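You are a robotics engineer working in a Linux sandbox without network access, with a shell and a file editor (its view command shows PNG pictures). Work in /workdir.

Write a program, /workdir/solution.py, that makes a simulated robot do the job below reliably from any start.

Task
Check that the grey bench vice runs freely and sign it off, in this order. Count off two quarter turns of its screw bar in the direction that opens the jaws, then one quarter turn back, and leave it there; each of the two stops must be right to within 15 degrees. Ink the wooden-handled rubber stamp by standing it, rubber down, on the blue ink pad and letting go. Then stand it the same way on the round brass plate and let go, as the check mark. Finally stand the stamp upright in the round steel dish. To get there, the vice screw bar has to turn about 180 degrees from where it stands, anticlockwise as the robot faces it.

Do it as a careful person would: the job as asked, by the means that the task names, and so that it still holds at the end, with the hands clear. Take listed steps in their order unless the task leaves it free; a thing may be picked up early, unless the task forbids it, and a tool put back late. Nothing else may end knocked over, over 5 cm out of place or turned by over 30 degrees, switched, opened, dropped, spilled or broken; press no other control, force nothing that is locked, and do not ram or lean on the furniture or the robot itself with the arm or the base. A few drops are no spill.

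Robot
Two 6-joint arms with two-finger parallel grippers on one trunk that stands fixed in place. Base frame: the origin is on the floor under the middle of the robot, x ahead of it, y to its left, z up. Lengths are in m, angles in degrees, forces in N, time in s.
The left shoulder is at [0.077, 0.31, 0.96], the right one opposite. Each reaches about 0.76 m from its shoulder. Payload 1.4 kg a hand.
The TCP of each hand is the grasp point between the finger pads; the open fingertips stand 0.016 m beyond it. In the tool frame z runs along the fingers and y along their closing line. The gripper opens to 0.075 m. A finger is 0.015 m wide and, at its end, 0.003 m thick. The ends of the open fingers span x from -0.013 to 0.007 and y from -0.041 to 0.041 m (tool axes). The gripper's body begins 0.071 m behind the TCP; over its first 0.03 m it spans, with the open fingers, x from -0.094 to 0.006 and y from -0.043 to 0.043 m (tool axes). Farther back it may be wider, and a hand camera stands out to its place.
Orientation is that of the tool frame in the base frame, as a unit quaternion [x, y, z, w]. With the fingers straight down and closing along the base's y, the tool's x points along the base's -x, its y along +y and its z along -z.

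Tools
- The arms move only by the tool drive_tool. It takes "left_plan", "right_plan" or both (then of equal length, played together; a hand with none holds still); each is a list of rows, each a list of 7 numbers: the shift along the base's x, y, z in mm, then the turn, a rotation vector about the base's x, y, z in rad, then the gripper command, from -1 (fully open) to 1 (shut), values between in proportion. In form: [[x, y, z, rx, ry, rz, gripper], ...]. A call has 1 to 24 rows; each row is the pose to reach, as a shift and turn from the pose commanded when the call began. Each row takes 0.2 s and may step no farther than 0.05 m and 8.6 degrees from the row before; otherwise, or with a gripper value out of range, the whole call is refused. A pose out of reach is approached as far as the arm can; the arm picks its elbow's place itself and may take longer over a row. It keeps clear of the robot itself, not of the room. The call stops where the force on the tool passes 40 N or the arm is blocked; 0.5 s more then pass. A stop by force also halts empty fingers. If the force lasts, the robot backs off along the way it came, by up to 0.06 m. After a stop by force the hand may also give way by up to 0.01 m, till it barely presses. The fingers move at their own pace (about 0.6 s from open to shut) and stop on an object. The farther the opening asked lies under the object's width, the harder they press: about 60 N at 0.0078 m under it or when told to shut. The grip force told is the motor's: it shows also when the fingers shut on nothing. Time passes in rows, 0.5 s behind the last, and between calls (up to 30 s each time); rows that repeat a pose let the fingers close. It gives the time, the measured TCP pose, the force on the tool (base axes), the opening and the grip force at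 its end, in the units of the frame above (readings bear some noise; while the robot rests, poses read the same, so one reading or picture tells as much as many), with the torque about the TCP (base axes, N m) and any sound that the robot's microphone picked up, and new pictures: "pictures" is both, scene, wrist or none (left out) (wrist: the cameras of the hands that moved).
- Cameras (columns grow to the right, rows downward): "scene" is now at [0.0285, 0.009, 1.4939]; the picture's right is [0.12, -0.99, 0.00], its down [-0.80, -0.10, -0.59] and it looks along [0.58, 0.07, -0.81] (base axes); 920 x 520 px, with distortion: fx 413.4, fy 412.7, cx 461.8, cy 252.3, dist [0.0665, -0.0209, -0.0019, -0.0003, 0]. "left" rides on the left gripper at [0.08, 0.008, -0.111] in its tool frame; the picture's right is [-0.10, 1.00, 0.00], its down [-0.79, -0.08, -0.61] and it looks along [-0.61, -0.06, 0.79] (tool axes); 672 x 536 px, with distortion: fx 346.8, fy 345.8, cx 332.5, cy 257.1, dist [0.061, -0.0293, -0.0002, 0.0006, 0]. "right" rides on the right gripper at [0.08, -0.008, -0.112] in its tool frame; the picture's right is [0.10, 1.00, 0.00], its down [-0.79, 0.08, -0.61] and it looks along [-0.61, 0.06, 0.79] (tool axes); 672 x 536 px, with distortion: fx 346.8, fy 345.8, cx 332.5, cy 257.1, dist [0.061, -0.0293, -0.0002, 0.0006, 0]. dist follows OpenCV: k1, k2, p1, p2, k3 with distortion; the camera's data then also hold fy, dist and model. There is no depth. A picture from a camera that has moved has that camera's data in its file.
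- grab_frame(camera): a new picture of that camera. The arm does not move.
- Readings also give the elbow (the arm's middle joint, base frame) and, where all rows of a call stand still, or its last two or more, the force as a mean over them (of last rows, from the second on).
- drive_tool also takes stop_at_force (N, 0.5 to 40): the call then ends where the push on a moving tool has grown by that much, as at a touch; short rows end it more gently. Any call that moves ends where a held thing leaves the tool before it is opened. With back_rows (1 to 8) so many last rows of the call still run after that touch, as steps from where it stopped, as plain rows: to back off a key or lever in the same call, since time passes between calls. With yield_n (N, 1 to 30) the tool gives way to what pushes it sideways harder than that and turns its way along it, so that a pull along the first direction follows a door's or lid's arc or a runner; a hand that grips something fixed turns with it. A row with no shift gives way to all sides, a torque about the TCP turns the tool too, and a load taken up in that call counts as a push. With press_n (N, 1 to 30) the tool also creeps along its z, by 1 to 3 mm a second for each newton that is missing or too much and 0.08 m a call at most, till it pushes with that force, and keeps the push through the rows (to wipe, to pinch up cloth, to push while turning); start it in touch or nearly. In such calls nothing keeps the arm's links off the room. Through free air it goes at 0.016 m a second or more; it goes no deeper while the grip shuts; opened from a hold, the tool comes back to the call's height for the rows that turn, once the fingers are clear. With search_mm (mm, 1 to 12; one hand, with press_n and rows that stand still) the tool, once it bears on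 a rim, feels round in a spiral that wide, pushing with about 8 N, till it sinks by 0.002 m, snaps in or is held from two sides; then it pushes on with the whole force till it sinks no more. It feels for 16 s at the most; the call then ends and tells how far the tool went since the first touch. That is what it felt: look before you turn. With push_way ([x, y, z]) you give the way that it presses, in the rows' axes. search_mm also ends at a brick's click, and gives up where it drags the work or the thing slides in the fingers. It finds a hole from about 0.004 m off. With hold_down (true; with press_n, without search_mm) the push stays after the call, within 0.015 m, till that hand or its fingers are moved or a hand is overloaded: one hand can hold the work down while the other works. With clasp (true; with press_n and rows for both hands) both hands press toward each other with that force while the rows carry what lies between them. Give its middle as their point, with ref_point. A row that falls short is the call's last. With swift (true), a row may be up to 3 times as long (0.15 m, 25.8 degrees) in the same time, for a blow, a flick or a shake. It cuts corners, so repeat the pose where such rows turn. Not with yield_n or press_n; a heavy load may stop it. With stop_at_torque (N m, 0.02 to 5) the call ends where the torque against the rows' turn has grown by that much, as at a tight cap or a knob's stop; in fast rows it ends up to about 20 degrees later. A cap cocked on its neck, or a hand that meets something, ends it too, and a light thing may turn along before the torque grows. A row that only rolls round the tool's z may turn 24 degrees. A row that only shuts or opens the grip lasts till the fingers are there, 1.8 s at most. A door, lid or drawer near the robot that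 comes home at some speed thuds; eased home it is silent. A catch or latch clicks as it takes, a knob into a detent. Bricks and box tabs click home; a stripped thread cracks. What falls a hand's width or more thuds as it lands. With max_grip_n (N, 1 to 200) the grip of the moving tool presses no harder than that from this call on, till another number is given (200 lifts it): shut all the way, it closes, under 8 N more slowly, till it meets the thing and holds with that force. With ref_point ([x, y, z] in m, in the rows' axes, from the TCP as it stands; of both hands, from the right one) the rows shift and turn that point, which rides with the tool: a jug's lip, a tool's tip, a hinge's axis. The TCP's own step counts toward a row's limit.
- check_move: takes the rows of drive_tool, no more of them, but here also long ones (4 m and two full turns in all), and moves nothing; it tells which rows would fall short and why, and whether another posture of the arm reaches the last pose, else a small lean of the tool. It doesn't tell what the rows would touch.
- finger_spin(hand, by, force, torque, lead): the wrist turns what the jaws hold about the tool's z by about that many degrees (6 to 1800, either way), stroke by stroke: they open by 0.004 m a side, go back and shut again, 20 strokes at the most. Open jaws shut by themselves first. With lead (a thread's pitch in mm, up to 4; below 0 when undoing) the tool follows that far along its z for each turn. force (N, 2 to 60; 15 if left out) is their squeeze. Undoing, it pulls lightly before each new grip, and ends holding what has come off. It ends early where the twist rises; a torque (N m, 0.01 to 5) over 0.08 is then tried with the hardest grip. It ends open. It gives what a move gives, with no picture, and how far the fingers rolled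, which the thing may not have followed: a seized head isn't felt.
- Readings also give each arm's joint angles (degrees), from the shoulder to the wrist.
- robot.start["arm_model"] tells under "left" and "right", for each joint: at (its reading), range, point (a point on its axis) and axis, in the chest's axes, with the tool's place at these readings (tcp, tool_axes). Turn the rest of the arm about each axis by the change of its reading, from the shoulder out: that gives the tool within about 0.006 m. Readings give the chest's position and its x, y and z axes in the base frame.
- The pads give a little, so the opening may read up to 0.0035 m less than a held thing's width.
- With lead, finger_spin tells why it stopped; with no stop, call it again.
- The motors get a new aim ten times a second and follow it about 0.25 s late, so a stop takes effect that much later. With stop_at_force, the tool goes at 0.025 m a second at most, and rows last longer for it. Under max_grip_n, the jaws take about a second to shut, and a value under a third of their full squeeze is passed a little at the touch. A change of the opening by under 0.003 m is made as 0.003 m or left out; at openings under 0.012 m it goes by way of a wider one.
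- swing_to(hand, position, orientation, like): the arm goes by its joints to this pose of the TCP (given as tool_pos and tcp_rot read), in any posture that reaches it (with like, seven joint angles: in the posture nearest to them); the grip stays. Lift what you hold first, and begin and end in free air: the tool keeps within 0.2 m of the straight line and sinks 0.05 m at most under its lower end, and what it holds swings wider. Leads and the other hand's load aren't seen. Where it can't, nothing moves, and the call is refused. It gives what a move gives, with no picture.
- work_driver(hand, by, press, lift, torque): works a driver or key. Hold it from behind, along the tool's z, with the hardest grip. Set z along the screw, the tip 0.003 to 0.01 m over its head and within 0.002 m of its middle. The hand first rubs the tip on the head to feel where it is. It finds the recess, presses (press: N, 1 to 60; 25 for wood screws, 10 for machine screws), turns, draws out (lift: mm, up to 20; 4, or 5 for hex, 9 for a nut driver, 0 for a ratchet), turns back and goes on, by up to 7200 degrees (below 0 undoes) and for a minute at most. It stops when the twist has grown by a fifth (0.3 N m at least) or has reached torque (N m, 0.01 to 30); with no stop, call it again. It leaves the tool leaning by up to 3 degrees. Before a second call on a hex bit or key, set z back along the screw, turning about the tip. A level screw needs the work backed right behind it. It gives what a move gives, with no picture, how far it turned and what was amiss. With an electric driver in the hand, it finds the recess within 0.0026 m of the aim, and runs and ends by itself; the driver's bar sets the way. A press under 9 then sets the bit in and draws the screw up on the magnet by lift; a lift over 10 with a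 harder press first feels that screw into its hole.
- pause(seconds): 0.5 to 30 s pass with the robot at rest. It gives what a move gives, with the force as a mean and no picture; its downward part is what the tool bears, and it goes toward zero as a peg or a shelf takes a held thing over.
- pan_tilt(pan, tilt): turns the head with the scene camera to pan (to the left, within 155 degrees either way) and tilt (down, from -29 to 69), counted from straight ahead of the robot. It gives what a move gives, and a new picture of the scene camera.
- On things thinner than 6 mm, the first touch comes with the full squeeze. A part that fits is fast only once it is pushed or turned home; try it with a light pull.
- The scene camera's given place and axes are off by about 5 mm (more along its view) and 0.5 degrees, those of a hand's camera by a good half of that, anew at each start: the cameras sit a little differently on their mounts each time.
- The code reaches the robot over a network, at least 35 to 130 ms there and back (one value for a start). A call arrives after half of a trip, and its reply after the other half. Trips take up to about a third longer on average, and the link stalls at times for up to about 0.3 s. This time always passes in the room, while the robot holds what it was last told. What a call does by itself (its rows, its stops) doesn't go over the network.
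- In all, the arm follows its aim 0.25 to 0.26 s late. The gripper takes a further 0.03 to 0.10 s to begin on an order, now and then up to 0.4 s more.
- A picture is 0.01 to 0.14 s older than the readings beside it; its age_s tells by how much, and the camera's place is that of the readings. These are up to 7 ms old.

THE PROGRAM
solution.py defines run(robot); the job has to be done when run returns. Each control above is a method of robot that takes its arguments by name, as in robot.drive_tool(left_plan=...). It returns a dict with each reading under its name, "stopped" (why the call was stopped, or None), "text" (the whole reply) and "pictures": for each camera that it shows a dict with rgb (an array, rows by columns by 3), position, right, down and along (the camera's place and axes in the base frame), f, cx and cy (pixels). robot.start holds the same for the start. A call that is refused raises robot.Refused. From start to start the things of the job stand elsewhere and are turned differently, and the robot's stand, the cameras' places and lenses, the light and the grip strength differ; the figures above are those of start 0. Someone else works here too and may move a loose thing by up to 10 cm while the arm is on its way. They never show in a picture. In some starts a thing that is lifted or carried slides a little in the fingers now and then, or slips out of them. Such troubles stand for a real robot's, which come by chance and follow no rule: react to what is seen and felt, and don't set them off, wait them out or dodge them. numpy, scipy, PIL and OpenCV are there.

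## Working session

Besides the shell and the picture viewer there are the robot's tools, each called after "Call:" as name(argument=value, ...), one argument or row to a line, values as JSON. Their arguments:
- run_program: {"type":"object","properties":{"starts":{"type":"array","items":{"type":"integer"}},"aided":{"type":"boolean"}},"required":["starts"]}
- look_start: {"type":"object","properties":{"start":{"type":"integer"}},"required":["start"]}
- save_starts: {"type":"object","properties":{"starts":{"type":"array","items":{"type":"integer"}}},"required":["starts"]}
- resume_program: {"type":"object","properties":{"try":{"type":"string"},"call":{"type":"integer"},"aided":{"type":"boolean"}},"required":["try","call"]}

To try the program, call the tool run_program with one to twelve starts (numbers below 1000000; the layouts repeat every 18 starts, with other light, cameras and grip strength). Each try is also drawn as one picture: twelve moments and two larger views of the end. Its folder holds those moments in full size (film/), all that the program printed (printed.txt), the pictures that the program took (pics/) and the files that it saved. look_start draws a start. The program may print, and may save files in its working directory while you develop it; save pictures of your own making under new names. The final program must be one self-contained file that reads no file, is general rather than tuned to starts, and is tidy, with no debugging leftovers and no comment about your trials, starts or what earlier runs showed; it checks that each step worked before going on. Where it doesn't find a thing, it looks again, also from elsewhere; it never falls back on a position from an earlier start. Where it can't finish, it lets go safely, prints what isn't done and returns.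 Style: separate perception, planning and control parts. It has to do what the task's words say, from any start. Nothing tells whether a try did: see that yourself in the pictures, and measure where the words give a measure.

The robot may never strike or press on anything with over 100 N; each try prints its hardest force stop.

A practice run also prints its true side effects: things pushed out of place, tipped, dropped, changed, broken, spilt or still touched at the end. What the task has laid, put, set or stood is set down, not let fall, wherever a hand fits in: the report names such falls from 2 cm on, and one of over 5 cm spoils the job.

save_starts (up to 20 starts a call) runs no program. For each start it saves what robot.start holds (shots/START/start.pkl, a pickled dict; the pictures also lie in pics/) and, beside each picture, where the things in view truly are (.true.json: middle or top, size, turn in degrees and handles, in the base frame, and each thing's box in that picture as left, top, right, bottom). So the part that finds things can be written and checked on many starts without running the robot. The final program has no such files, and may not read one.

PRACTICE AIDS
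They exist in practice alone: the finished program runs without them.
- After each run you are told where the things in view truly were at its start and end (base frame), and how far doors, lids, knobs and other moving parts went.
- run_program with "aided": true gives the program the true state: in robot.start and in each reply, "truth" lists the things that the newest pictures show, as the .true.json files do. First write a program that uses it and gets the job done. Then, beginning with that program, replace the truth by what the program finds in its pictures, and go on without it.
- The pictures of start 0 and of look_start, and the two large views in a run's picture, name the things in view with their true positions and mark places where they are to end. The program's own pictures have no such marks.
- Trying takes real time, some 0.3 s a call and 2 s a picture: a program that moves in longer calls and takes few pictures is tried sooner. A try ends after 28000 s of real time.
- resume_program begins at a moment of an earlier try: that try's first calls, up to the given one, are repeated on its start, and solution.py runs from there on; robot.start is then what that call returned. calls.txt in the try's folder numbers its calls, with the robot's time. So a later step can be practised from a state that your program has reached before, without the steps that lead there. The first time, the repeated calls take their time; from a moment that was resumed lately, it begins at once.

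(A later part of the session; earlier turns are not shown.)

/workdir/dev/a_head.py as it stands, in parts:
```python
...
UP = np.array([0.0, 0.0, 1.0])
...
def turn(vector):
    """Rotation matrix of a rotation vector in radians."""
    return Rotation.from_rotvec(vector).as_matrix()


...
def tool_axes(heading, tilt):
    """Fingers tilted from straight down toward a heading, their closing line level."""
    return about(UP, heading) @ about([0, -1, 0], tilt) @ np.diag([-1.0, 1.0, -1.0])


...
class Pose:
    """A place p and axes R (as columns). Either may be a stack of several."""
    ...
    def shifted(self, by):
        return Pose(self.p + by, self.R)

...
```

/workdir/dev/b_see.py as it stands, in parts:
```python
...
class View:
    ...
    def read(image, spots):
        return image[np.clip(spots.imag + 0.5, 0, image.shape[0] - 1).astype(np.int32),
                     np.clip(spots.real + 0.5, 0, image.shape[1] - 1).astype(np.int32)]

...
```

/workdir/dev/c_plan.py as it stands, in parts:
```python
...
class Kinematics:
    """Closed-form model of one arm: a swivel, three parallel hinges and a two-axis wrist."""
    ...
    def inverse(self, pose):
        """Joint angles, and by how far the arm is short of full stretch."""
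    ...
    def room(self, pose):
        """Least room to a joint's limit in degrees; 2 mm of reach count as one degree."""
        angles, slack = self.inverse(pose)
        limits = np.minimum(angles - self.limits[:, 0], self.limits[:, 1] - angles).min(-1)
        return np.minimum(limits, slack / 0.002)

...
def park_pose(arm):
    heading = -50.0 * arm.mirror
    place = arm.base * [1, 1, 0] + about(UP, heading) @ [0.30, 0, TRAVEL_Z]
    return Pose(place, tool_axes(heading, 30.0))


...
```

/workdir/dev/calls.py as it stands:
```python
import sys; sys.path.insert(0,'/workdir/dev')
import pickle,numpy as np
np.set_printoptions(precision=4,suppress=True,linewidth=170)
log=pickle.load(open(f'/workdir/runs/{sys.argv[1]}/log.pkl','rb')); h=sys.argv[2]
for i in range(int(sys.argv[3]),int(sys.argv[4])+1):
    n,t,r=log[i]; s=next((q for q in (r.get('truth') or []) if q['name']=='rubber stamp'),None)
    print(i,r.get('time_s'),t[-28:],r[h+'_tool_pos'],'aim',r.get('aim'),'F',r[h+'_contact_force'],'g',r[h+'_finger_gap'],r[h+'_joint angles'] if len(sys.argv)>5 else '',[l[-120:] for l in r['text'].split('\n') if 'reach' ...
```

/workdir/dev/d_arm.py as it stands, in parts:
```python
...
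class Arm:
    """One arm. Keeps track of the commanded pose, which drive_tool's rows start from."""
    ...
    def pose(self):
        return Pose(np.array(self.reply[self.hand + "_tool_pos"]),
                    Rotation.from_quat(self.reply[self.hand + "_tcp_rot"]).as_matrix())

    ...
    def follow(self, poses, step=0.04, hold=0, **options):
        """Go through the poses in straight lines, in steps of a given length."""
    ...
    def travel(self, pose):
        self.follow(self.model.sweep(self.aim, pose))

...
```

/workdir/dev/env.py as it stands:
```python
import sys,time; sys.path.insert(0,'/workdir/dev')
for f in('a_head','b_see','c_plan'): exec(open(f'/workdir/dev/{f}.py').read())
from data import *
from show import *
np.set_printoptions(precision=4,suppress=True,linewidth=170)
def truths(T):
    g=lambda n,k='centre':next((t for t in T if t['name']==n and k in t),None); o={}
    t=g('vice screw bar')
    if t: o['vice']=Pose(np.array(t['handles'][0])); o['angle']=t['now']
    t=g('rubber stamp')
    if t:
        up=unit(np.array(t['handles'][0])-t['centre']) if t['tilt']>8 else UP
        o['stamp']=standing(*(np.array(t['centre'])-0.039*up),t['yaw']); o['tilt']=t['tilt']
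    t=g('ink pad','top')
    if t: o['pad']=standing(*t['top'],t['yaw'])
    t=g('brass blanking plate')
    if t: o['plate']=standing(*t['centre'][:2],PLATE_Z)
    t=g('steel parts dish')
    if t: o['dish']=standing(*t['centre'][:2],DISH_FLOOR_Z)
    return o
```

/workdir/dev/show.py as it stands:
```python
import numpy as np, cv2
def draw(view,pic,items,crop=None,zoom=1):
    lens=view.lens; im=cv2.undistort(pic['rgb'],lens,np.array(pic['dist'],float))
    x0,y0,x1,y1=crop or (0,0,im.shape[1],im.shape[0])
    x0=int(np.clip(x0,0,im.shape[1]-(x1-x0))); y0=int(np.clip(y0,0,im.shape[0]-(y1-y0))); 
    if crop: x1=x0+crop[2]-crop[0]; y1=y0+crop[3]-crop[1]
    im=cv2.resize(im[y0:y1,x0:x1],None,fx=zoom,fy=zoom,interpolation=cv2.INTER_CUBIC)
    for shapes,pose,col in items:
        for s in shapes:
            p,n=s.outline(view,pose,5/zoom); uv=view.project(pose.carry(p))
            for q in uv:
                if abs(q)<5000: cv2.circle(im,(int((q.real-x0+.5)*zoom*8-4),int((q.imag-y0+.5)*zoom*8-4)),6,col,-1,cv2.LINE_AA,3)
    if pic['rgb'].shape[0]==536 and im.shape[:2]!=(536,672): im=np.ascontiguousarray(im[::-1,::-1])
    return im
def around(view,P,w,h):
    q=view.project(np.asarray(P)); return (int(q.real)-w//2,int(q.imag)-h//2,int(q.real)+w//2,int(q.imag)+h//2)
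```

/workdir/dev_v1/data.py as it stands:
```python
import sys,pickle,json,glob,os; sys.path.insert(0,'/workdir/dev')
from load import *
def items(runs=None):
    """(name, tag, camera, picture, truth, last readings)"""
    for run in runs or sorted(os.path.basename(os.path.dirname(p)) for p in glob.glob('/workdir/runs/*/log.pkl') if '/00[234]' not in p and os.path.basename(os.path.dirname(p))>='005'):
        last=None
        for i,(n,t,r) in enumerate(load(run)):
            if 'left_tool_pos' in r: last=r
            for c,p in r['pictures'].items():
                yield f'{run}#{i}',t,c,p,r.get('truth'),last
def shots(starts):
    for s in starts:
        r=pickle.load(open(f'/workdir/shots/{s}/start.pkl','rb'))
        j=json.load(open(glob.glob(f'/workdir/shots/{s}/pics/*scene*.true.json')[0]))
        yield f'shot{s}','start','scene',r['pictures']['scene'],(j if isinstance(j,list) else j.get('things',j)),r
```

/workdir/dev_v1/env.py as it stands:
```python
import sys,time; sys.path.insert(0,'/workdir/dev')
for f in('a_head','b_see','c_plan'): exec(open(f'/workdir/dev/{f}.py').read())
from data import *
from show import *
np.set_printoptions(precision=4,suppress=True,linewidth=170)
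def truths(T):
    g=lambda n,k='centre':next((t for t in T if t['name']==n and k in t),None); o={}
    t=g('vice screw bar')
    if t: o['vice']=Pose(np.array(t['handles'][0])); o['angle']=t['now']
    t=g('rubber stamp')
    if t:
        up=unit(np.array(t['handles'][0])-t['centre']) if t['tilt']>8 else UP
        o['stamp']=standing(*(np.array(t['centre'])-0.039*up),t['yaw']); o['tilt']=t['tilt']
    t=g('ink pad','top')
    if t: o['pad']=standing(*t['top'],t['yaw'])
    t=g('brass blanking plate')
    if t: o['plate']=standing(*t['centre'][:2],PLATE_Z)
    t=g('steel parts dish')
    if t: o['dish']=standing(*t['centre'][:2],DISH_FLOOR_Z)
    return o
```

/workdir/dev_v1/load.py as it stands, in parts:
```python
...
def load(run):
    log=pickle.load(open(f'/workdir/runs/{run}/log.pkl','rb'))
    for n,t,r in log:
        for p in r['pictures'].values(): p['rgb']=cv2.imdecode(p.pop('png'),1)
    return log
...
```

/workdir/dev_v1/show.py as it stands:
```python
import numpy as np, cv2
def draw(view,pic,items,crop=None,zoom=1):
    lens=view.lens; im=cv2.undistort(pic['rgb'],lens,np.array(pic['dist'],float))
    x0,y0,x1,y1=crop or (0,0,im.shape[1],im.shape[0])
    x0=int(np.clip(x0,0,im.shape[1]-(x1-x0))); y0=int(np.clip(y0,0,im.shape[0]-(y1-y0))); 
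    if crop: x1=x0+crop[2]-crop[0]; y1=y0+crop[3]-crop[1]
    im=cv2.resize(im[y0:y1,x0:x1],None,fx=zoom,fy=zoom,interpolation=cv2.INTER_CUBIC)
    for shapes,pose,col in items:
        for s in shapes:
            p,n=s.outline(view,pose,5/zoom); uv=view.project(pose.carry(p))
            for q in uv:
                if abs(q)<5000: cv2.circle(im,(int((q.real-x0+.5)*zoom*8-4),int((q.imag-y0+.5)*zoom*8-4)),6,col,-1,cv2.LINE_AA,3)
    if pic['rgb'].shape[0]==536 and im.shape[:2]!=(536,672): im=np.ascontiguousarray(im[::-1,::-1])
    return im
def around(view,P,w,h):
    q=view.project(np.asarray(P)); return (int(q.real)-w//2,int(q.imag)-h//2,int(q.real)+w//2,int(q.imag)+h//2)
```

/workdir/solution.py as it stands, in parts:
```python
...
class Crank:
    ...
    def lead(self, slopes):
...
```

```bash
cd /workdir && python3 dev/calls.py 009_start14 right 42 69 j | cut -c1-220; python3 dev/calls.py 009_start14 right 127 149 j | cut -c1-220
```

```text
42 118.5 carry_stamp.pick_up.travel [0.5839, -0.0725, 1.0614] aim None F [0.0, -0.7, -0.2] g 0.075 [26.1, 22.4, 0.0, 82.0, 10.5, 100.2, 4.2] []
43 119.7 nd_stamp.carry_stamp.pick_up [0.6008, -0.0622, 0.9427] aim None F [-6.4, -3.2, -1.6] g 0.075 [25.8, 36.3, 0.0, 80.0, 9.7, 98.8, 5.9] []
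44 120.5 pick_up.seen.look [0.6008, -0.0623, 0.9427] aim None F [-5.9, -1.9, -0.9] g 0.075 [25.8, 36.3, 0.0, 80.0, 9.7, 98.8, 5.9] []
45 123.5 nd_stamp.carry_stamp.pick_up [0.6662, -0.0474, 0.9236] aim None F [-13.5, -5.9, -1.3] g 0.075 [24.2, 54.3, 0.0, 53.3, 17.6, 97.6, 5.3] []
46 124.2 carry_stamp.pick_up.settle [0.6678, -0.0495, 0.9203] aim None F [-5.6, -1.7, 0.4] g 0.075 [23.9, 54.7, 0.0, 53.2, 17.4, 97.4, 5.2] []
47 125.0 pick_up.seen.look [0.6678, -0.0495, 0.9204] aim None F [-3.7, -1.8, 0.8] g 0.075 [23.9, 54.7, 0.0, 53.2, 17.4, 97.4, 5.2] []
48 126.7 carry_stamp.pick_up.settle [0.6677, -0.0494, 0.9076] aim None F [-7.7, -2.8, -1.2] g 0.075 [23.9, 55.9, 0.0, 53.2, 17.1, 97.4, 5.2] []
49 127.5 carry_stamp.pick_up.settle [0.6721, -0.0463, 0.9168] aim None F [-9.7, -4.2, -1.1] g 0.075 [24.0, 56.5, 0.0, 50.7, 18.0, 97.4, 5.2] []
50 128.2 carry_stamp.pick_up.settle [0.6694, -0.0474, 0.9087] aim None F [6.6, 3.4, 1.2] g 0.075 [24.0, 56.5, 0.0, 52.0, 17.5, 97.4, 5.2] []
51 129.0 carry_stamp.pick_up.settle [0.6682, -0.0485, 0.9076] aim None F [-5.4, -2.2, -1.9] g 0.075 [24.0, 56.5, 0.0, 51.9, 18.1, 97.4, 5.2] []
52 130.8 ry_stamp.pick_up.set_fingers [0.668, -0.048, 0.9081] aim None F [-1.6, 0.2, -0.6] g 0.0281 [24.0, 56.5, 0.0, 51.8, 18.3, 97.4, 5.2] []
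53 131.7 set_down.bring.reach [0.6633, -0.0497, 0.9145] aim None F [-1.9, -0.7, -3.4] g 0.0281 [24.1, 56.3, 0.0, 49.7, 22.2, 97.4, 5.2] []
54 133.0 bring.reach.settle [0.6695, -0.0468, 0.9639] aim None F [-1.7, -1.4, -0.4] g 0.0281 [24.1, 56.9, 0.0, 38.9, 29.8, 97.3, 5.1] []
55 134.3 bring.reach.settle [0.6662, -0.0495, 0.9159] aim None F [9.9, 4.1, 0.8] g 0.0281 [24.0, 57.4, 0.0, 47.2, 23.7, 97.4, 5.1] []
56 135.5 bring.reach.settle [0.6707, -0.0474, 0.9564] aim None F [-5.4, -2.8, -1.2] g 0.0281 [24.0, 56.8, 0.0, 40.9, 27.9, 97.3, 5.1] []
57 136.7 bring.reach.settle [0.6664, -0.0496, 0.9184] aim None F [9.0, 3.8, 0.8] g 0.0281 [24.0, 57.2, 0.0, 47.1, 23.7, 97.3, 5.1] []
58 141.2 set_down.bring.reach [0.4945, 0.037, 0.937] aim None F [0.3, -0.3, 0.5] g 0.0281 [28.0, 40.6, 0.0, 70.0, 33.8, 46.0, -44.9] []
59 142.0 set_down.sight.look [0.4945, 0.037, 0.9368] aim None F [-2.0, -1.2, -1.1] g 0.0281 [28.0, 40.6, 0.0, 70.0, 33.8, 46.0, -44.9] []
60 144.0 set_down.bring.reach [0.4906, 0.036, 0.9105] aim None F [1.0, -0.4, 1.2] g 0.0281 [28.1, 40.8, 0.0, 75.8, 27.8, 46.0, -44.8] []
61 144.7 bring.reach.settle [0.4906, 0.0393, 0.9057] aim None F [-7.5, -3.7, 0.0] g 0.0281 [28.4, 41.5, 0.0, 75.8, 27.1, 46.0, -44.8] []
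62 145.5 set_down.sight.look [0.4906, 0.0394, 0.9059] aim None F [-6.1, -2.6, 0.2] g 0.0281 [28.4, 41.5, 0.0, 75.8, 27.1, 46.0, -44.8] []
63 147.4 set_down.touch_down.settle [0.4969, 0.0445, 0.9047] aim None F [-0.2, -0.5, 3.8] g 0.0281 [28.5, 42.4, 0.0, 75.4, 24.8, 45.5, -44.8] []
64 148.6 set_down.touch_down.settle [0.496, 0.0484, 0.9052] aim None F [4.5, 1.6, 6.7] g 0.0281 [28.5, 41.4, 0.0, 78.8, 19.6, 44.0, -44.4] []
65 150.1 _down.touch_down.set_fingers [0.4955, 0.0477, 0.9066] aim None F [-3.0, -0.9, -1.2] g 0.075 [28.4, 41.2, 0.0, 78.8, 19.8, 43.7, -44.3] ["hed as far as the arm can: row 1 (row 1: the arm can't take that pose from
66 151.2 d_stamp.carry_stamp.withdraw [0.4841, -0.0008, 0.8925] aim None F [8.2, 3.9, -1.6] g 0.075 [23.8, 36.1, 0.0, 89.6, 18.5, 41.4, -49.8] []
67 152.6 d_stamp.carry_stamp.withdraw [0.4836, -0.035, 1.0159] aim None F [1.5, 0.7, -2.9] g 0.075 [16.9, 25.6, 0.0, 83.8, 29.7, 28.5, -48.6] []
68 158.0 carry_stamp.withdraw.travel [0.347, -0.4922, 1.0235] aim None F [2.5, -0.7, -0.4] g 0.075 [-38.9, -3.5, 0.0, 101.7, 49.9, 76.0, -12.3] []
69 159.7 carry_stamp.withdraw.travel [0.2455, -0.5391, 1.0256] aim None F [-0.2, -0.1, -0.6] g 0.075 [-52.7, -10.7, 0.0, 106.2, 54.5, 88.3, -2.8] []
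127 251.9 carry_stamp.pick_up.travel [0.4378, -0.1069, 1.0247] aim None F [-5.3, -4.9, -3.5] g 0.075 [28.6, 6.2, 0.0, 94.7, 38.3, 95.6, 6.4] []
128 253.1 nd_stamp.carry_stamp.pick_up [0.4466, -0.1002, 0.9367] aim None F [-7.0, -3.5, -2.8] g 0.075 [28.3, 19.1, 0.0, 94.2, 37.2, 94.4, 6.8] []
129 253.8 pick_up.seen.look [0.4466, -0.1002, 0.9368] aim None F [-3.8, -1.9, -0.9] g 0.075 [28.3, 19.1, 0.0, 94.3, 37.2, 94.4, 6.8] []
130 256.2 nd_stamp.carry_stamp.pick_up [0.4897, -0.0882, 0.8865] aim None F [-1.7, -0.3, -0.1] g 0.075 [27.0, 31.2, 0.0, 88.3, 31.2, 93.8, 6.2] []
131 257.0 pick_up.seen.look [0.4897, -0.0882, 0.8865] aim None F [-3.7, -0.9, 0.4] g 0.075 [27.0, 31.2, 0.0, 88.3, 31.2, 93.8, 6.2] []
132 259.5 ry_stamp.pick_up.set_fingers [0.4909, -0.088, 0.887] aim None F [-2.2, -0.8, -1.0] g 0.0292 [26.9, 31.3, 0.0, 88.1, 31.2, 93.5, 5.9] []
133 260.4 set_down.bring.reach [0.4817, -0.0944, 0.9057] aim None F [6.4, 4.3, -0.3] g 0.0292 [26.7, 28.3, 0.0, 88.1, 34.6, 93.5, 5.8] []
134 262.8 set_down.bring.reach [0.5315, -0.2455, 0.9115] aim None F [-6.7, 1.2, -1.5] g 0.0292 [5.3, 29.0, 0.0, 85.8, 36.0, 84.6, -7.1] []
135 263.6 set_down.sight.look [0.5316, -0.2456, 0.9115] aim None F [-5.7, 1.2, -0.3] g 0.0292 [5.3, 29.0, 0.0, 85.8, 36.0, 84.6, -7.1] []
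136 266.6 set_down.bring.reach [0.518, -0.2484, 0.9018] aim None F [7.3, 0.9, 0.0] g 0.0292 [5.4, 27.4, 0.0, 90.1, 34.4, 85.2, -7.1] []
137 268.9 set_down.bring.reach [0.4755, -0.0876, 0.9126] aim None F [-2.3, -0.1, 0.3] g 0.0292 [27.4, 26.8, 0.0, 89.0, 34.6, 91.9, 3.2] []
138 269.7 set_down.sight.look [0.4755, -0.0874, 0.9126] aim None F [-3.4, -1.9, -1.0] g 0.0292 [27.5, 26.8, 0.0, 89.0, 34.6, 91.9, 3.2] []
139 271.3 set_down.bring.reach [0.4782, -0.0868, 0.887] aim None F [2.9, 2.7, 5.2] g 0.0292 [27.4, 28.3, 0.0, 93.1, 28.2, 91.9, 3.2] []
140 272.7 bring.reach.settle [0.4845, -0.083, 0.905] aim None F [-5.4, -2.3, -2.9] g 0.0292 [27.4, 29.3, 0.0, 87.0, 33.9, 91.9, 3.2] []
141 273.9 set_down.bring.reach [0.4858, -0.0831, 0.8869] aim None F [3.0, 1.5, 8.6] g 0.0292 [27.4, 28.4, 0.0, 93.7, 25.2, 91.9, 3.3] []
142 274.8 bring.reach.settle [0.485, -0.0817, 0.8875] aim None F [-3.5, -2.4, 1.4] g 0.0292 [27.6, 28.4, 0.0, 93.6, 25.3, 92.0, 3.4] []
143 275.8 bring.reach.settle [0.4778, -0.086, 0.8873] aim None F [-6.0, -3.6, -1.0] g 0.0292 [27.5, 28.6, 0.0, 92.4, 29.1, 92.0, 3.3] []
144 276.6 set_down.sight.look [0.4779, -0.086, 0.8873] aim None F [-5.4, -4.7, -0.3] g 0.0292 [27.5, 28.6, 0.0, 92.3, 29.1, 92.0, 3.4] []
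145 280.0 _down.touch_down.set_fingers [0.4782, -0.0865, 0.8877] aim None F [0.2, -0.8, 0.1] g 0.075 [27.4, 28.5, 0.0, 92.3, 29.1, 91.9, 3.3] []
146 281.1 d_stamp.carry_stamp.withdraw [0.4594, -0.0943, 0.9272] aim None F [6.8, 2.9, 0.0] g 0.075 [27.7, 22.2, 0.0, 92.3, 35.6, 91.9, 3.4] []
147 282.3 d_stamp.carry_stamp.withdraw [0.4413, -0.1024, 1.0226] aim None F [5.3, 3.9, 3.3] g 0.075 [28.2, 7.2, 0.0, 94.1, 37.7, 93.0, 3.4] []
148 286.3 carry_stamp.withdraw.travel [0.2431, -0.5388, 1.0252] aim None F [2.6, -1.4, 0.0] g 0.075 [-52.7, -10.8, 0.0, 106.3, 54.8, 88.9, -2.6] []
149 287.3 stand_stamp.survey [0.243, -0.5389, 1.0252] aim None F [1.6, -0.6, -0.9] g 0.075 [-52.8, -10.8, 0.0, 106.3, 54.8, 88.9, -2.6] []
```

```bash
cd /workdir && python3 - <<'E'
import pickle,glob
log=pickle.load(open('/workdir/runs/009_start14/log.pkl','rb'))
for i in (63,64,65): print(i,[l for l in log[i][2]['text'].split('\n') if not l.startswith('left')]); print()
import re
for f in sorted(glob.glob('/workdir/runs/*/log.pkl')):
    log=pickle.load(open(f,'rb'))
    for i,e in enumerate(log):
        r=e[-1]
        if isinstance(r,dict) and 'text' in r:
            for l in r['text'].split('\n'):
                if 'reach' in l: print(f[14:26],i,e[1][-25:],l[:330])
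E
```

```text
63 ['time_s: 147.4', 'right_tool_pos: [0.4969, 0.0445, 0.9047]', 'right_tcp_rot: [-0.621, 0.631, 0.312, 0.345]', 'right_contact_force: [-0.2, -0.5, 3.8]', 'right_moment: [-0.17, 0.11, -0.08]', 'right_finger_gap: 0.0281', 'right_grip_force: 50.4', 'right_joint angles: [28.5, 42.4, 0.0, 75.4, 24.8, 45.5, -44.8]', 'right_elbow: [0.2343, -0.206, 1.155]', "right joints allow a turn about the tool's z of: [170.0, -70.0]", 'chest position: [-0.0, 0.0001, 0.9601]', 'chest axes: [[1.0, 0.0, 0.0], [0.0, 1.0, 0.0], [0.0, 0.0, 1.0]]', 'head pan, tilt: [0.1, 56.0]']

64 ['time_s: 148.6', 'right_tool_pos: [0.496, 0.0484, 0.9052]', 'right_tcp_rot: [0.621, -0.616, -0.32, -0.364]', 'right_contact_force: [4.5, 1.6, 6.7]', 'right_moment: [-0.34, 0.25, -0.06]', 'right_finger_gap: 0.0281', 'right_grip_force: 51.2', 'right_joint angles: [28.5, 41.4, 0.0, 78.8, 19.6, 44.0, -44.4]', 'right_elbow: [0.2309, -0.2071, 1.1581]', "right joints allow a turn about the tool's z of: [170.0, -70.0]", 'chest position: [-0.0001, 0.0001, 0.9601]', 'chest axes: [[1.0, 0.0, 0.0001], [0.0, 1.0, 0.0], [-0.0001, 0.0, 1.0]]', 'head pan, tilt: [0.1, 56.0]']

65 ['time_s: 150.1', 'right_tool_pos: [0.4955, 0.0477, 0.9066]', 'right_tcp_rot: [0.621, -0.615, -0.322, -0.364]', 'right_contact_force: [-3.0, -0.9, -1.2]', 'right_mean force: [-1.77, -0.68, -0.05]', 'right_moment: [0.04, 0.0, 0.0]', 'right_finger_gap: 0.075', 'right_grip_force: 0.1', 'right_joint angles: [28.4, 41.2, 0.0, 78.8, 19.8, 43.7, -44.3]', 'right_elbow: [0.231, -0.2081, 1.1589]', "right hand out of reach, approached as far as the arm can: row 1 (row 1: the arm can't take that pose from this posture; short by 0.0 m and 5.0 degrees)", "right joints allow a turn about the tool's z of: [160.0, -70.0]", 'chest position: [-0.0, 0.0001, 0.9601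]', 'chest axes: [[1.0, 0.0, 0.0], [0.0, 1.0, 0.0], [0.0, 0.0, 1.0]]', 'head pan, tilt: [0.1, 56.0]']
Traceback (most recent call last):
  File "<stdin>", line 11, in <module>
KeyError: slice(-25, None, None)
```

```bash
cd /workdir && python3 - <<'E'
import pickle,glob
for f in sorted(glob.glob('/workdir/runs/*/log.pkl')):
    log=pickle.load(open(f,'rb'))
    for i,e in enumerate(log):
        r=e[-1]
        if isinstance(r,dict) and 'text' in r:
            for l in r['text'].split('\n'):
                if 'reach' in l: print(f[14:26],i,str(e[1])[-25:],l[5:].replace('out of reach, approached as far as the arm can','OOR')[:230])
E
python3 dev/calls.py 009_start14 right 64 64 j; python3 - <<'E'
exec(open('/workdir/dev/env.py').read())
log=load('009_start14'); m=Kinematics(log[0][2],'right')
for i in (58,60,62,63,64,65):
    r=log[i][2]; P=Pose(np.array(r['right_tool_pos']),Rotation.from_quat(r['right_tcp_rot']).as_matrix()); print(i,m.inverse(P),r['right_joint angles'])
print(m.limits)
E
```

```text
002_start0/l 1 0.891]}], 'pictures': {}} hand OOR: row 4 (row 4: joint 4 at its end (1 is at the shoulder); short by 0.011 m and 0.0 degrees)
002_start0/l 2 0.891]}], 'pictures': {}}  hand OOR: row 4 (row 4: joint 4 at its end (1 is at the shoulder); short by 0.013 m and 0.0 degrees)
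003_start0/l 11  672, 3), dtype=uint8)}}} hand OOR: row 3 (row 3: the arm would meet the robot's body; short by 0.022 m and 0.0 degrees)
003_start0/l 12 0.002]}], 'pictures': {}} hand OOR: row 1 (row 1: the arm would meet the robot's body; short by 0.022 m and 1.0 degrees)
008_start2/l 185 set_down.bring.reach  hand OOR: row 23 (row 23: joint 4 at its end (1 is at the shoulder); short by 0.009 m and 0.0 degrees)
009_start14/ 65 wn.touch_down.set_fingers  hand OOR: row 1 (row 1: the arm can't take that pose from this posture; short by 0.0 m and 5.0 degrees)
009_start17/ 17 work_vice.turn_to.sight hand OOR: row 14 (row 14: the arm would meet the robot's body; short by 0.002 m and 4.0 degrees)
009_start17/ 18 work_vice.withdraw hand OOR: row 1 (row 1: the arm would meet the robot's body; short by 0.017 m and 0.0 degrees)
64 148.6 set_down.touch_down.settle [0.496, 0.0484, 0.9052] aim None F [4.5, 1.6, 6.7] g 0.0281 [28.5, 41.4, 0.0, 78.8, 19.6, 44.0, -44.4] []
58 (array([ 28.0105,  40.6378,  70.0061,  33.8881,  45.917 , -44.9597]), np.float64(0.06091412652817485)) [28.0, 40.6, 0.0, 70.0, 33.8, 46.0, -44.9]
60 (array([ 28.1234,  40.7941,  75.8704,  27.7785,  45.9826, -44.8318]), np.float64(0.07394992705800468)) [28.1, 40.8, 0.0, 75.8, 27.8, 46.0, -44.8]
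62 (array([ 28.4373,  41.5849,  75.5857,  27.3102,  45.957 , -44.889 ]), np.float64(0.07328994216511386)) [28.4, 41.5, 0.0, 75.8, 27.1, 46.0, -44.8]
63 (array([ 28.4995,  42.3727,  75.4228,  24.7677,  45.6028, -44.8407]), np.float64(0.07291364654509636)) [28.5, 42.4, 0.0, 75.4, 24.8, 45.5, -44.8]
64 (array([ 28.4677,  41.4263,  78.6805,  19.6807,  43.9714, -44.3185]), np.float64(0.0806087179828961)) [28.5, 41.4, 0.0, 78.8, 19.6, 44.0, -44.4]
65 (array([ 28.3496,  41.2554,  78.7088,  19.907 ,  43.6394, -44.4292]), np.float64(0.08067723250184672)) [28.4, 41.2, 0.0, 78.8, 19.8, 43.7, -44.3]
[[-148.  173.]
 [ -88.  118.]
 [   2.  175.]
 [ -88.   88.]
 [   2.  178.]
 [-118.  118.]]
```

```bash
cd /workdir && cat > dev/e5.py <<'E'

import pickle
def run(robot):
    rng=np.random.default_rng(1); out=[]
    arms={h:Arm(robot,h) for h in('left','right')}
    for arm in arms.values():
        arm.follow([arm.aim.shifted(0.10*UP)]); arm.travel(park_pose(arm.model))
    for h,arm in arms.items():
        s=1 if h=='left' else -1
        for place,head,tilt in(([.48,.1*s,1.05],-25*s,30),([.66,.05*s,1.05],-15*s,55)):
            P=Pose(np.array(place),tool_axes(head,tilt)); arm.travel(P)
            for k in range(24):
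                size=[.003,.008,.02][k%3]
                Q=Pose(P.p+rng.normal(size=3)*size*[.7,1,1] if k%3==2 else arm.aim.p+rng.normal(size=3)*size*.6,turn(rng.normal(size=3)*size*2)@(P.R if k%3==2 else arm.aim.R))
                if arm.model.room(Q)<4: continue
                before=arm.model.inverse(arm.pose)[0]
                arm.follow([Q],step=0.01)
                out.append((h,tilt,before,arm.model.inverse(arm.aim)[0],arm.model.inverse(arm.pose)[0],arm.aim.p-arm.pose.p))
        arm.travel(park_pose(arm.model))
        P=park_pose(arm.model); arm.follow([P.shifted(-0.02*UP)]); q=arm.model.inverse(P)[0]
        r=robot.swing_to(hand=h,position=P.p.tolist(),orientation=Rotation.from_matrix(P.R).as_quat().tolist(),like=np.insert(q,2,0).tolist())
        print(h,P.p,r[h+'_tool_pos'],r['stopped'],r['time_s'],arm.reply['time_s'],[l for l in r['text'].split('\n') if ':' not in l or 'swing' in l])
        arm.aim=P; arm.follow([P]); print(arm.pose.p)
    pickle.dump(out,open('fr.pkl','wb'))
E
cp solution.py /tmp/keep.py; cat dev/a_head.py dev/b_see.py dev/c_plan.py dev/d_arm.py dev/e5.py > solution.py
```

```text
(no output)
```

Call:
run_program(
  starts=[14,2],
  aided=true,
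)

```text
start 14: the program crashed; ended at 37 s after 29 calls; force stops 0; side effects: none; picture: runs/010_start14/film.png
truly, at the start (base frame, m): vice screw bar middle [0.375, 0.26, 0.896], turned to 0.0 degrees (shut 0.0, open 200.0); rubber stamp middle [0.662, -0.05, 0.889], turned -50.0 degrees; ink pad top [0.642, 0.076, 0.864], turned 48.0 degrees; brass blanking plate middle [0.497, -0.078, 0.854], turned 177.0 degrees; steel parts dish middle [0.569, -0.239, 0.871], turned -9.0 degrees; vice jaw middle [0.45, 0.26, 0.92], slid to 0.0 (shut 0.0, open 0.08); pipe stub middle [0.765, -0.29, 0.913], turned -90.0 degrees; pipe stub middle [0.765, -0.33, 0.913], turned -105.0 degrees; pipe stand middle [0.765, -0.35, 0.867], turned -90.0 degrees; pipe stub middle [0.765, -0.37, 0.913], turned -120.0 degrees; pipe stub middle [0.765, -0.41, 0.913], turned -135.0 degrees; stop end middle [0.763, -0.503, 0.873], turned -90.0 degrees; blue test piece middle [0.8, -0.16, 0.921], turned -50.0 degrees; stop end middle [0.766, -0.541, 0.873], turned -50.0 degrees; stop end tray middle [0.765, -0.56, 0.858], turned -88.0 degrees
truly, at the end (base frame, m): vice screw bar middle [0.375, 0.26, 0.896], turned to 0.0 degrees (shut 0.0, open 200.0); rubber stamp middle [0.662, -0.05, 0.889], turned -50.0 degrees; ink pad top [0.642, 0.076, 0.864], turned 48.0 degrees; brass blanking plate middle [0.497, -0.078, 0.854], turned 177.0 degrees; steel parts dish middle [0.569, -0.239, 0.871], turned -9.0 degrees; ink pad middle [0.615, 0.1, 0.858], turned 48.0 degrees; grey test piece middle [0.8, -0.04, 0.921], turned -90.0 degrees; kitchen scale tare button middle [0.754, 0.175, 0.869], slid to -0.0 (shut 0.0, open 0.002); red test piece middle [0.8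, -0.1, 0.921], turned -70.0 degrees; index card middle [0.8, 0.075, 0.851], turned 2.0 degrees; steel tray middle [0.8, -0.1, 0.862], turned -92.0 degrees; blue test piece middle [0.8, -0.16, 0.921], turned -50.0 degrees; vice jaw middle [0.45, 0.26, 0.92], slid to 0.0 (shut 0.0, open 0.08); kitchen scale middle [0.84, 0.23, 0.859], turned -90.0 degrees; pipe stub middle [0.765, -0.29, 0.913], turned -90.0 degrees; outlet valve middle [1.013, -0.09, 0.986], turned to 0.0 degrees (shut 0.0, open 90.0)
truly, parts that move: vice screw bar turns from 0 (shut) to 200 (open) degrees: 0 at the start, 0 to 0 on the way, 0 at the end; vice jaw slides from 0 (shut) to 80 (open) mm: 0 at the start, 0 to 0 on the way, 0 at the end; kitchen scale tare button slides from 0 (shut) to 2 (open) mm: -0 at the start, -0 to -0 on the way, -0 at the end; outlet valve turns from 0 (shut) to 90 (open) degrees: 0 at the start, 0 to 0 on the way, 0 at the end
Traceback (most recent call last):
  File "solution.py", line 1008, in run
    P=Pose(np.array(place),tool_axes(head,tilt)); arm.travel(P)
                                                  ~~~~~~~~~~^^^
  File "solution.py", line 820, in travel
    self.follow(self.model.sweep(self.aim, pose))
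    ~~~~~~~~~~~^^^^^^^^^^^^^^^^^^^^^^^^^^^^^^^^^^
  File "solution.py", line 803, in follow
    raise Trouble(self.reply["stopped"] or f"a pose is out of the {self.hand} hand's reach")
<run_path>.Trouble: a pose is out of the left hand's reach

start 2: the program crashed; ended at 38 s after 29 calls; force stops 0; side effects: none; picture: runs/010_start2/film.png
truly, at the start (base frame, m): vice screw bar middle [0.375, 0.21, 0.896], turned to -0.0 degrees (shut 0.0, open 200.0); rubber stamp middle [0.654, -0.11, 0.889], turned 178.0 degrees; ink pad top [0.524, 0.037, 0.864], turned -63.0 degrees; brass blanking plate middle [0.482, -0.108, 0.854], turned 167.0 degrees; steel parts dish middle [0.591, -0.286, 0.871], turned 77.0 degrees; vice jaw middle [0.45, 0.21, 0.92], slid to -0.0 (shut 0.0, open 0.08); pipe stub middle [0.765, -0.34, 0.913], turned -90.0 degrees; ink pad middle [0.556, 0.054, 0.858], turned -63.0 degrees; pipe stub middle [0.765, -0.38, 0.913], turned -105.0 degrees; pipe stand middle [0.765, -0.4, 0.867], turned -90.0 degrees; pipe stub middle [0.765, -0.42, 0.913], turned -120.0 degrees; pipe stub middle [0.765, -0.46, 0.913], turned -135.0 degrees; blue test piece middle [0.8, -0.21, 0.921], turned -50.0 degrees; steel tray middle [0.8, -0.15, 0.862], turned -92.0 degrees; red test piece middle [0.8, -0.15, 0.921], turned -70.0 degrees; stop end middle [0.763, -0.553, 0.873], turned -90.0 degrees
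truly, at the end (base frame, m): vice screw bar middle [0.375, 0.21, 0.896], turned to -0.0 degrees (shut 0.0, open 200.0); rubber stamp middle [0.654, -0.11, 0.889], turned 178.0 degrees; ink pad top [0.524, 0.037, 0.864], turned -63.0 degrees; brass blanking plate middle [0.482, -0.108, 0.854], turned 167.0 degrees; steel parts dish middle [0.591, -0.286, 0.871], turned 77.0 degrees; ink pad middle [0.556, 0.054, 0.858], turned -63.0 degrees; index card middle [0.8, 0.025, 0.851], turned 2.0 degrees; vice jaw middle [0.45, 0.21, 0.92], slid to -0.0 (shut 0.0, open 0.08); grey test piece middle [0.8, -0.09, 0.921], turned -90.0 degrees; kitchen scale middle [0.84, 0.18, 0.859], turned -90.0 degrees; red test piece middle [0.8, -0.15, 0.921], turned -70.0 degrees; steel tray middle [0.8, -0.15, 0.862], turned -92.0 degrees; blue test piece middle [0.8, -0.21, 0.921], turned -50.0 degrees; pipe stub middle [0.765, -0.34, 0.913], turned -90.0 degrees; outlet valve middle [1.013, -0.14, 0.986], turned to 0.0 degrees (shut 0.0, open 90.0)
truly, parts that move: vice screw bar turns from 0 (shut) to 200 (open) degrees: -0 at the start, -0 to -0 on the way, -0 at the end; vice jaw slides from 0 (shut) to 80 (open) mm: -0 at the start, -0 to -0 on the way, -0 at the end; kitchen scale tare button slides from 0 (shut) to 2 (open) mm: -0 at the start, -0 to -0 on the way, -0 at the end; outlet valve turns from 0 (shut) to 90 (open) degrees: 0 at the start, 0 to 0 on the way, 0 at the end
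Traceback (most recent call last):
  File "solution.py", line 1008, in run
    P=Pose(np.array(place),tool_axes(head,tilt)); arm.travel(P)
                                                  ~~~~~~~~~~^^^
  File "solution.py", line 820, in travel
    self.follow(self.model.sweep(self.aim, pose))
    ~~~~~~~~~~~^^^^^^^^^^^^^^^^^^^^^^^^^^^^^^^^^^
  File "solution.py", line 803, in follow
    raise Trouble(self.reply["stopped"] or f"a pose is out of the {self.hand} hand's reach")
<run_path>.Trouble: a pose is out of the left hand's reach
```

```bash
cd /workdir && sed -i 's/\[.66,.05\*s,1.05\]/[.63,.08*s,1.02]/' dev/e5.py && python3 - <<'E'
exec(open('/workdir/dev/env.py').read())
log=load('009_start14'); m=Kinematics(log[0][2],'left')
print(m.room(Pose(np.array([.63,.08,1.02]),tool_axes(-15,55))),m.inverse(Pose(np.array([.63,.08,1.02]),tool_axes(-15,55))))
E
cat dev/a_head.py dev/b_see.py dev/c_plan.py dev/d_arm.py dev/e5.py > solution.py
```

```text
17.568016280422565 (array([22.4694, 40.1487, 56.2783, 28.8028, 96.1128,  4.3006]), np.float64(0.03513603256084513))
```

Call:
run_program(
  starts=[14,2],
  aided=true,
)

```text
start 14: the program ran to its end; ended at 128 s after 108 calls; force stops 0; side effects: none; picture: runs/011_start14/film.png
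truly, at the start (base frame, m): vice screw bar middle [0.375, 0.26, 0.896], turned to 0.0 degrees (shut 0.0, open 200.0); rubber stamp middle [0.662, -0.05, 0.889], turned -50.0 degrees; ink pad top [0.642, 0.076, 0.864], turned 48.0 degrees; brass blanking plate middle [0.497, -0.078, 0.854], turned 177.0 degrees; steel parts dish middle [0.569, -0.239, 0.871], turned -9.0 degrees; vice jaw middle [0.45, 0.26, 0.92], slid to 0.0 (shut 0.0, open 0.08); pipe stub middle [0.765, -0.29, 0.913], turned -90.0 degrees; pipe stub middle [0.765, -0.33, 0.913], turned -105.0 degrees; pipe stand middle [0.765, -0.35, 0.867], turned -90.0 degrees; pipe stub middle [0.765, -0.37, 0.913], turned -120.0 degrees; pipe stub middle [0.765, -0.41, 0.913], turned -135.0 degrees; stop end middle [0.763, -0.503, 0.873], turned -90.0 degrees; blue test piece middle [0.8, -0.16, 0.921], turned -50.0 degrees; stop end middle [0.766, -0.541, 0.873], turned -50.0 degrees; stop end tray middle [0.765, -0.56, 0.858], turned -88.0 degrees
truly, at the end (base frame, m): vice screw bar middle [0.375, 0.26, 0.896], turned to 0.0 degrees (shut 0.0, open 200.0); rubber stamp middle [0.662, -0.05, 0.889], turned -50.0 degrees; ink pad top [0.642, 0.076, 0.864], turned 48.0 degrees; brass blanking plate middle [0.497, -0.078, 0.854], turned 177.0 degrees; steel parts dish middle [0.569, -0.239, 0.871], turned -9.0 degrees; vice jaw middle [0.45, 0.26, 0.92], slid to 0.0 (shut 0.0, open 0.08)
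truly, parts that move: vice screw bar turns from 0 (shut) to 200 (open) degrees: 0 at the start, 0 to 0 on the way, 0 at the end; vice jaw slides from 0 (shut) to 80 (open) mm: 0 at the start, 0 to 0 on the way, 0 at the end; kitchen scale tare button slides from 0 (shut) to 2 (open) mm: -0 at the start, -0 to -0 on the way, -0 at the end; outlet valve turns from 0 (shut) to 90 (open) degrees: 0 at the start, 0 to 0 on the way, 0 at the end
left [0.25283628 0.52991333 1.06      ] [0.2521, 0.53, 1.0592] None 67.6 66.8 []
[0.2522 0.53   1.0593]
right [ 0.25283628 -0.52971333  1.06      ] [0.2521, -0.529, 1.06] None 126.7 125.9 []
[ 0.2521 -0.529   1.06  ]

start 2: the program ran to its end; ended at 133 s after 108 calls; force stops 0; side effects: none; picture: runs/011_start2/film.png
truly, at the start (base frame, m): vice screw bar middle [0.375, 0.21, 0.896], turned to -0.0 degrees (shut 0.0, open 200.0); rubber stamp middle [0.654, -0.11, 0.889], turned 178.0 degrees; ink pad top [0.524, 0.037, 0.864], turned -63.0 degrees; brass blanking plate middle [0.482, -0.108, 0.854], turned 167.0 degrees; steel parts dish middle [0.591, -0.286, 0.871], turned 77.0 degrees; vice jaw middle [0.45, 0.21, 0.92], slid to -0.0 (shut 0.0, open 0.08); pipe stub middle [0.765, -0.34, 0.913], turned -90.0 degrees; ink pad middle [0.556, 0.054, 0.858], turned -63.0 degrees; pipe stub middle [0.765, -0.38, 0.913], turned -105.0 degrees; pipe stand middle [0.765, -0.4, 0.867], turned -90.0 degrees; pipe stub middle [0.765, -0.42, 0.913], turned -120.0 degrees; pipe stub middle [0.765, -0.46, 0.913], turned -135.0 degrees; blue test piece middle [0.8, -0.21, 0.921], turned -50.0 degrees; steel tray middle [0.8, -0.15, 0.862], turned -92.0 degrees; red test piece middle [0.8, -0.15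, 0.921], turned -70.0 degrees; stop end middle [0.763, -0.553, 0.873], turned -90.0 degrees
truly, at the end (base frame, m): vice screw bar middle [0.375, 0.21, 0.896], turned to -0.0 degrees (shut 0.0, open 200.0); rubber stamp middle [0.654, -0.11, 0.889], turned 178.0 degrees; ink pad top [0.524, 0.037, 0.864], turned -63.0 degrees; brass blanking plate middle [0.482, -0.108, 0.854], turned 167.0 degrees; steel parts dish middle [0.591, -0.286, 0.871], turned 77.0 degrees; vice jaw middle [0.45, 0.21, 0.92], slid to -0.0 (shut 0.0, open 0.08)
truly, parts that move: vice screw bar turns from 0 (shut) to 200 (open) degrees: -0 at the start, -0 to -0 on the way, -0 at the end; vice jaw slides from 0 (shut) to 80 (open) mm: -0 at the start, -0 to -0 on the way, -0 at the end; kitchen scale tare button slides from 0 (shut) to 2 (open) mm: -0 at the start, -0 to -0 on the way, -0 at the end; outlet valve turns from 0 (shut) to 90 (open) degrees: 0 at the start, 0 to 0 on the way, 0 at the end
left [0.25283628 0.52991333 1.06      ] [0.253, 0.5289, 1.0599] None 69.8 69.0 []
[0.2528 0.5292 1.0596]
right [ 0.25283628 -0.52971333  1.06      ] [0.2515, -0.53, 1.0596] None 131.8 131.0 []
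[ 0.2519 -0.5297  1.0596]
```

```bash
cd /workdir && cp /tmp/keep.py solution.py && cat > dev/t30.py <<'E'
import pickle,numpy as np,sys
np.set_printoptions(precision=2,suppress=True,linewidth=170)
for run in('011_start14','011_start2'):
    D=pickle.load(open(f'/workdir/runs/{run}/fr.pkl','rb'))
    for h in('left','right'):
        for t in(30,55):
            d=[x for x in D if x[0]==h and x[1]==t]; b,a,m=(np.array([x[k] for x in d]) for k in(2,3,4)); e=np.array([x[5] for x in d])*1000
            mv=m-b; lead=a-m; s=''
            for j in range(6):
                up=lead[mv[:,j]>.3,j]; dn=lead[mv[:,j]<-.3,j]
                f=lambda v:f'{v.mean():+.2f}±{v.std():.2f}' if len(v) else '    -     '
                s+=f' q{j+1} {f(dn)} {f(up)}'
            print(run[4:],h[0],t,s); print('     lead range',lead.min(0),lead.max(0),'err mm',e.min(0).round(),e.max(0).round())
E
python3 dev/t30.py
```

```text
start14 l 30  q1 -0.31±0.09 +0.19±0.07 q2 -0.83±0.29 +0.48±0.21 q3 -0.51±0.34 +0.67±0.33 q4 -0.50±0.24 +0.37±0.25 q5 -0.39±0.17 +0.18±0.13 q6 -0.37±0.17 +0.25±0.20
     lead range [-0.52 -1.27 -1.05 -0.91 -0.64 -0.53] [0.34 0.86 1.35 0.79 0.42 0.56] err mm [-3. -3. -3.] [1. 4. 8.]
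start14 l 55  q1 -0.11±0.08 +0.18±0.06 q2 -0.81±0.18 +0.82±0.13 q3 -0.71±0.22 +0.32±0.22 q4 -0.39±0.23 +0.44±0.34 q5 -0.21±0.13 +0.17±0.16 q6 -0.38±0.08 +0.42±0.17
     lead range [-0.22 -1.17 -0.97 -0.87 -0.33 -0.53] [0.26 0.95 0.73 0.89 0.58 0.59] err mm [-3. -4. -7.] [3. 2. 9.]
start14 r 30  q1 -0.22±0.10 +0.32±0.13 q2 -1.09±0.07 +0.38±0.29 q3 -0.14±0.70 +0.72±0.38 q4 -0.62±0.29 +0.23±0.51 q5 -0.16±0.22 +0.33±0.19 q6 -0.28±0.14 +0.34±0.17
     lead range [-0.34 -1.16 -1.33 -1.1  -0.42 -0.48] [0.47 0.96 1.58 1.27 0.7  0.66] err mm [-2. -2. -5.] [1. 3. 7.]
start14 r 55  q1 -0.22±0.07 +0.21±0.05 q2 -1.01±0.17 +0.57±0.56 q3 -0.53±0.64 +0.79±0.35 q4 -0.86±0.26 +0.42±0.48 q5 -0.13±0.15 +0.40±0.26 q6 -0.21±0.07 +0.31±0.12
     lead range [-0.34 -1.29 -1.29 -1.33 -0.47 -0.36] [0.37 1.59 1.44 1.07 0.73 0.48] err mm [ -3.  -4. -11.] [2. 2. 9.]
start2 l 30  q1 -0.13±0.17 +0.23±0.09 q2 -0.85±0.21 +0.71±0.45 q3 -0.54±0.63 +0.38±0.51 q4 -0.47±0.36 +0.37±0.47 q5 -0.23±0.21 +0.27±0.09 q6 -0.12±0.18 +0.28±0.19
     lead range [-0.37 -1.2  -1.53 -1.11 -0.49 -0.45] [0.35 1.16 1.25 0.93 0.46 0.58] err mm [-3. -3. -4.] [2. 4. 8.]
start2 l 55  q1 -0.20±0.03 +0.28±0.09 q2 -0.87±0.32 +0.62±0.19 q3 -0.09±0.29 +0.48±0.24 q4 -0.31±0.84 +0.31±0.59 q5 -0.13±0.09 +0.19±0.18 q6 -0.11±0.10 +0.26±0.13
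     lead range [-0.24 -1.24 -0.68 -0.97 -0.25 -0.39] [0.43 0.85 0.93 3.65 0.57 0.43] err mm [-11.  -4.  -9.] [ 3.  5. 11.]
start2 r 30  q1 -0.14±0.16 +0.26±0.09 q2 -0.78±0.64 +0.72±0.25 q3 -0.68±0.51 +0.39±0.56 q4 -0.32±0.32 +0.34±0.44 q5 -0.09±0.18 +0.41±0.13 q6 -0.17±0.11 +0.38±0.15
     lead range [-0.38 -1.39 -1.62 -0.87 -0.33 -0.37] [0.4  1.12 1.43 1.17 0.58 0.61] err mm [-3. -2. -6.] [3. 2. 6.]
start2 r 55  q1 -0.20±0.04 +0.26±0.03 q2 -0.88±0.18 +0.72±0.28 q3 -0.44±0.58 +0.45±0.61 q4 -0.58±0.54 +0.20±0.41 q5 -0.18±0.17 +0.43±0.14 q6 -0.30±0.20 +0.27±0.07
     lead range [-0.27 -1.18 -1.16 -1.71 -0.43 -0.65] [0.39 1.09 1.78 0.84 0.66 0.58] err mm [-3. -3. -6.] [ 2.  3. 10.]
```

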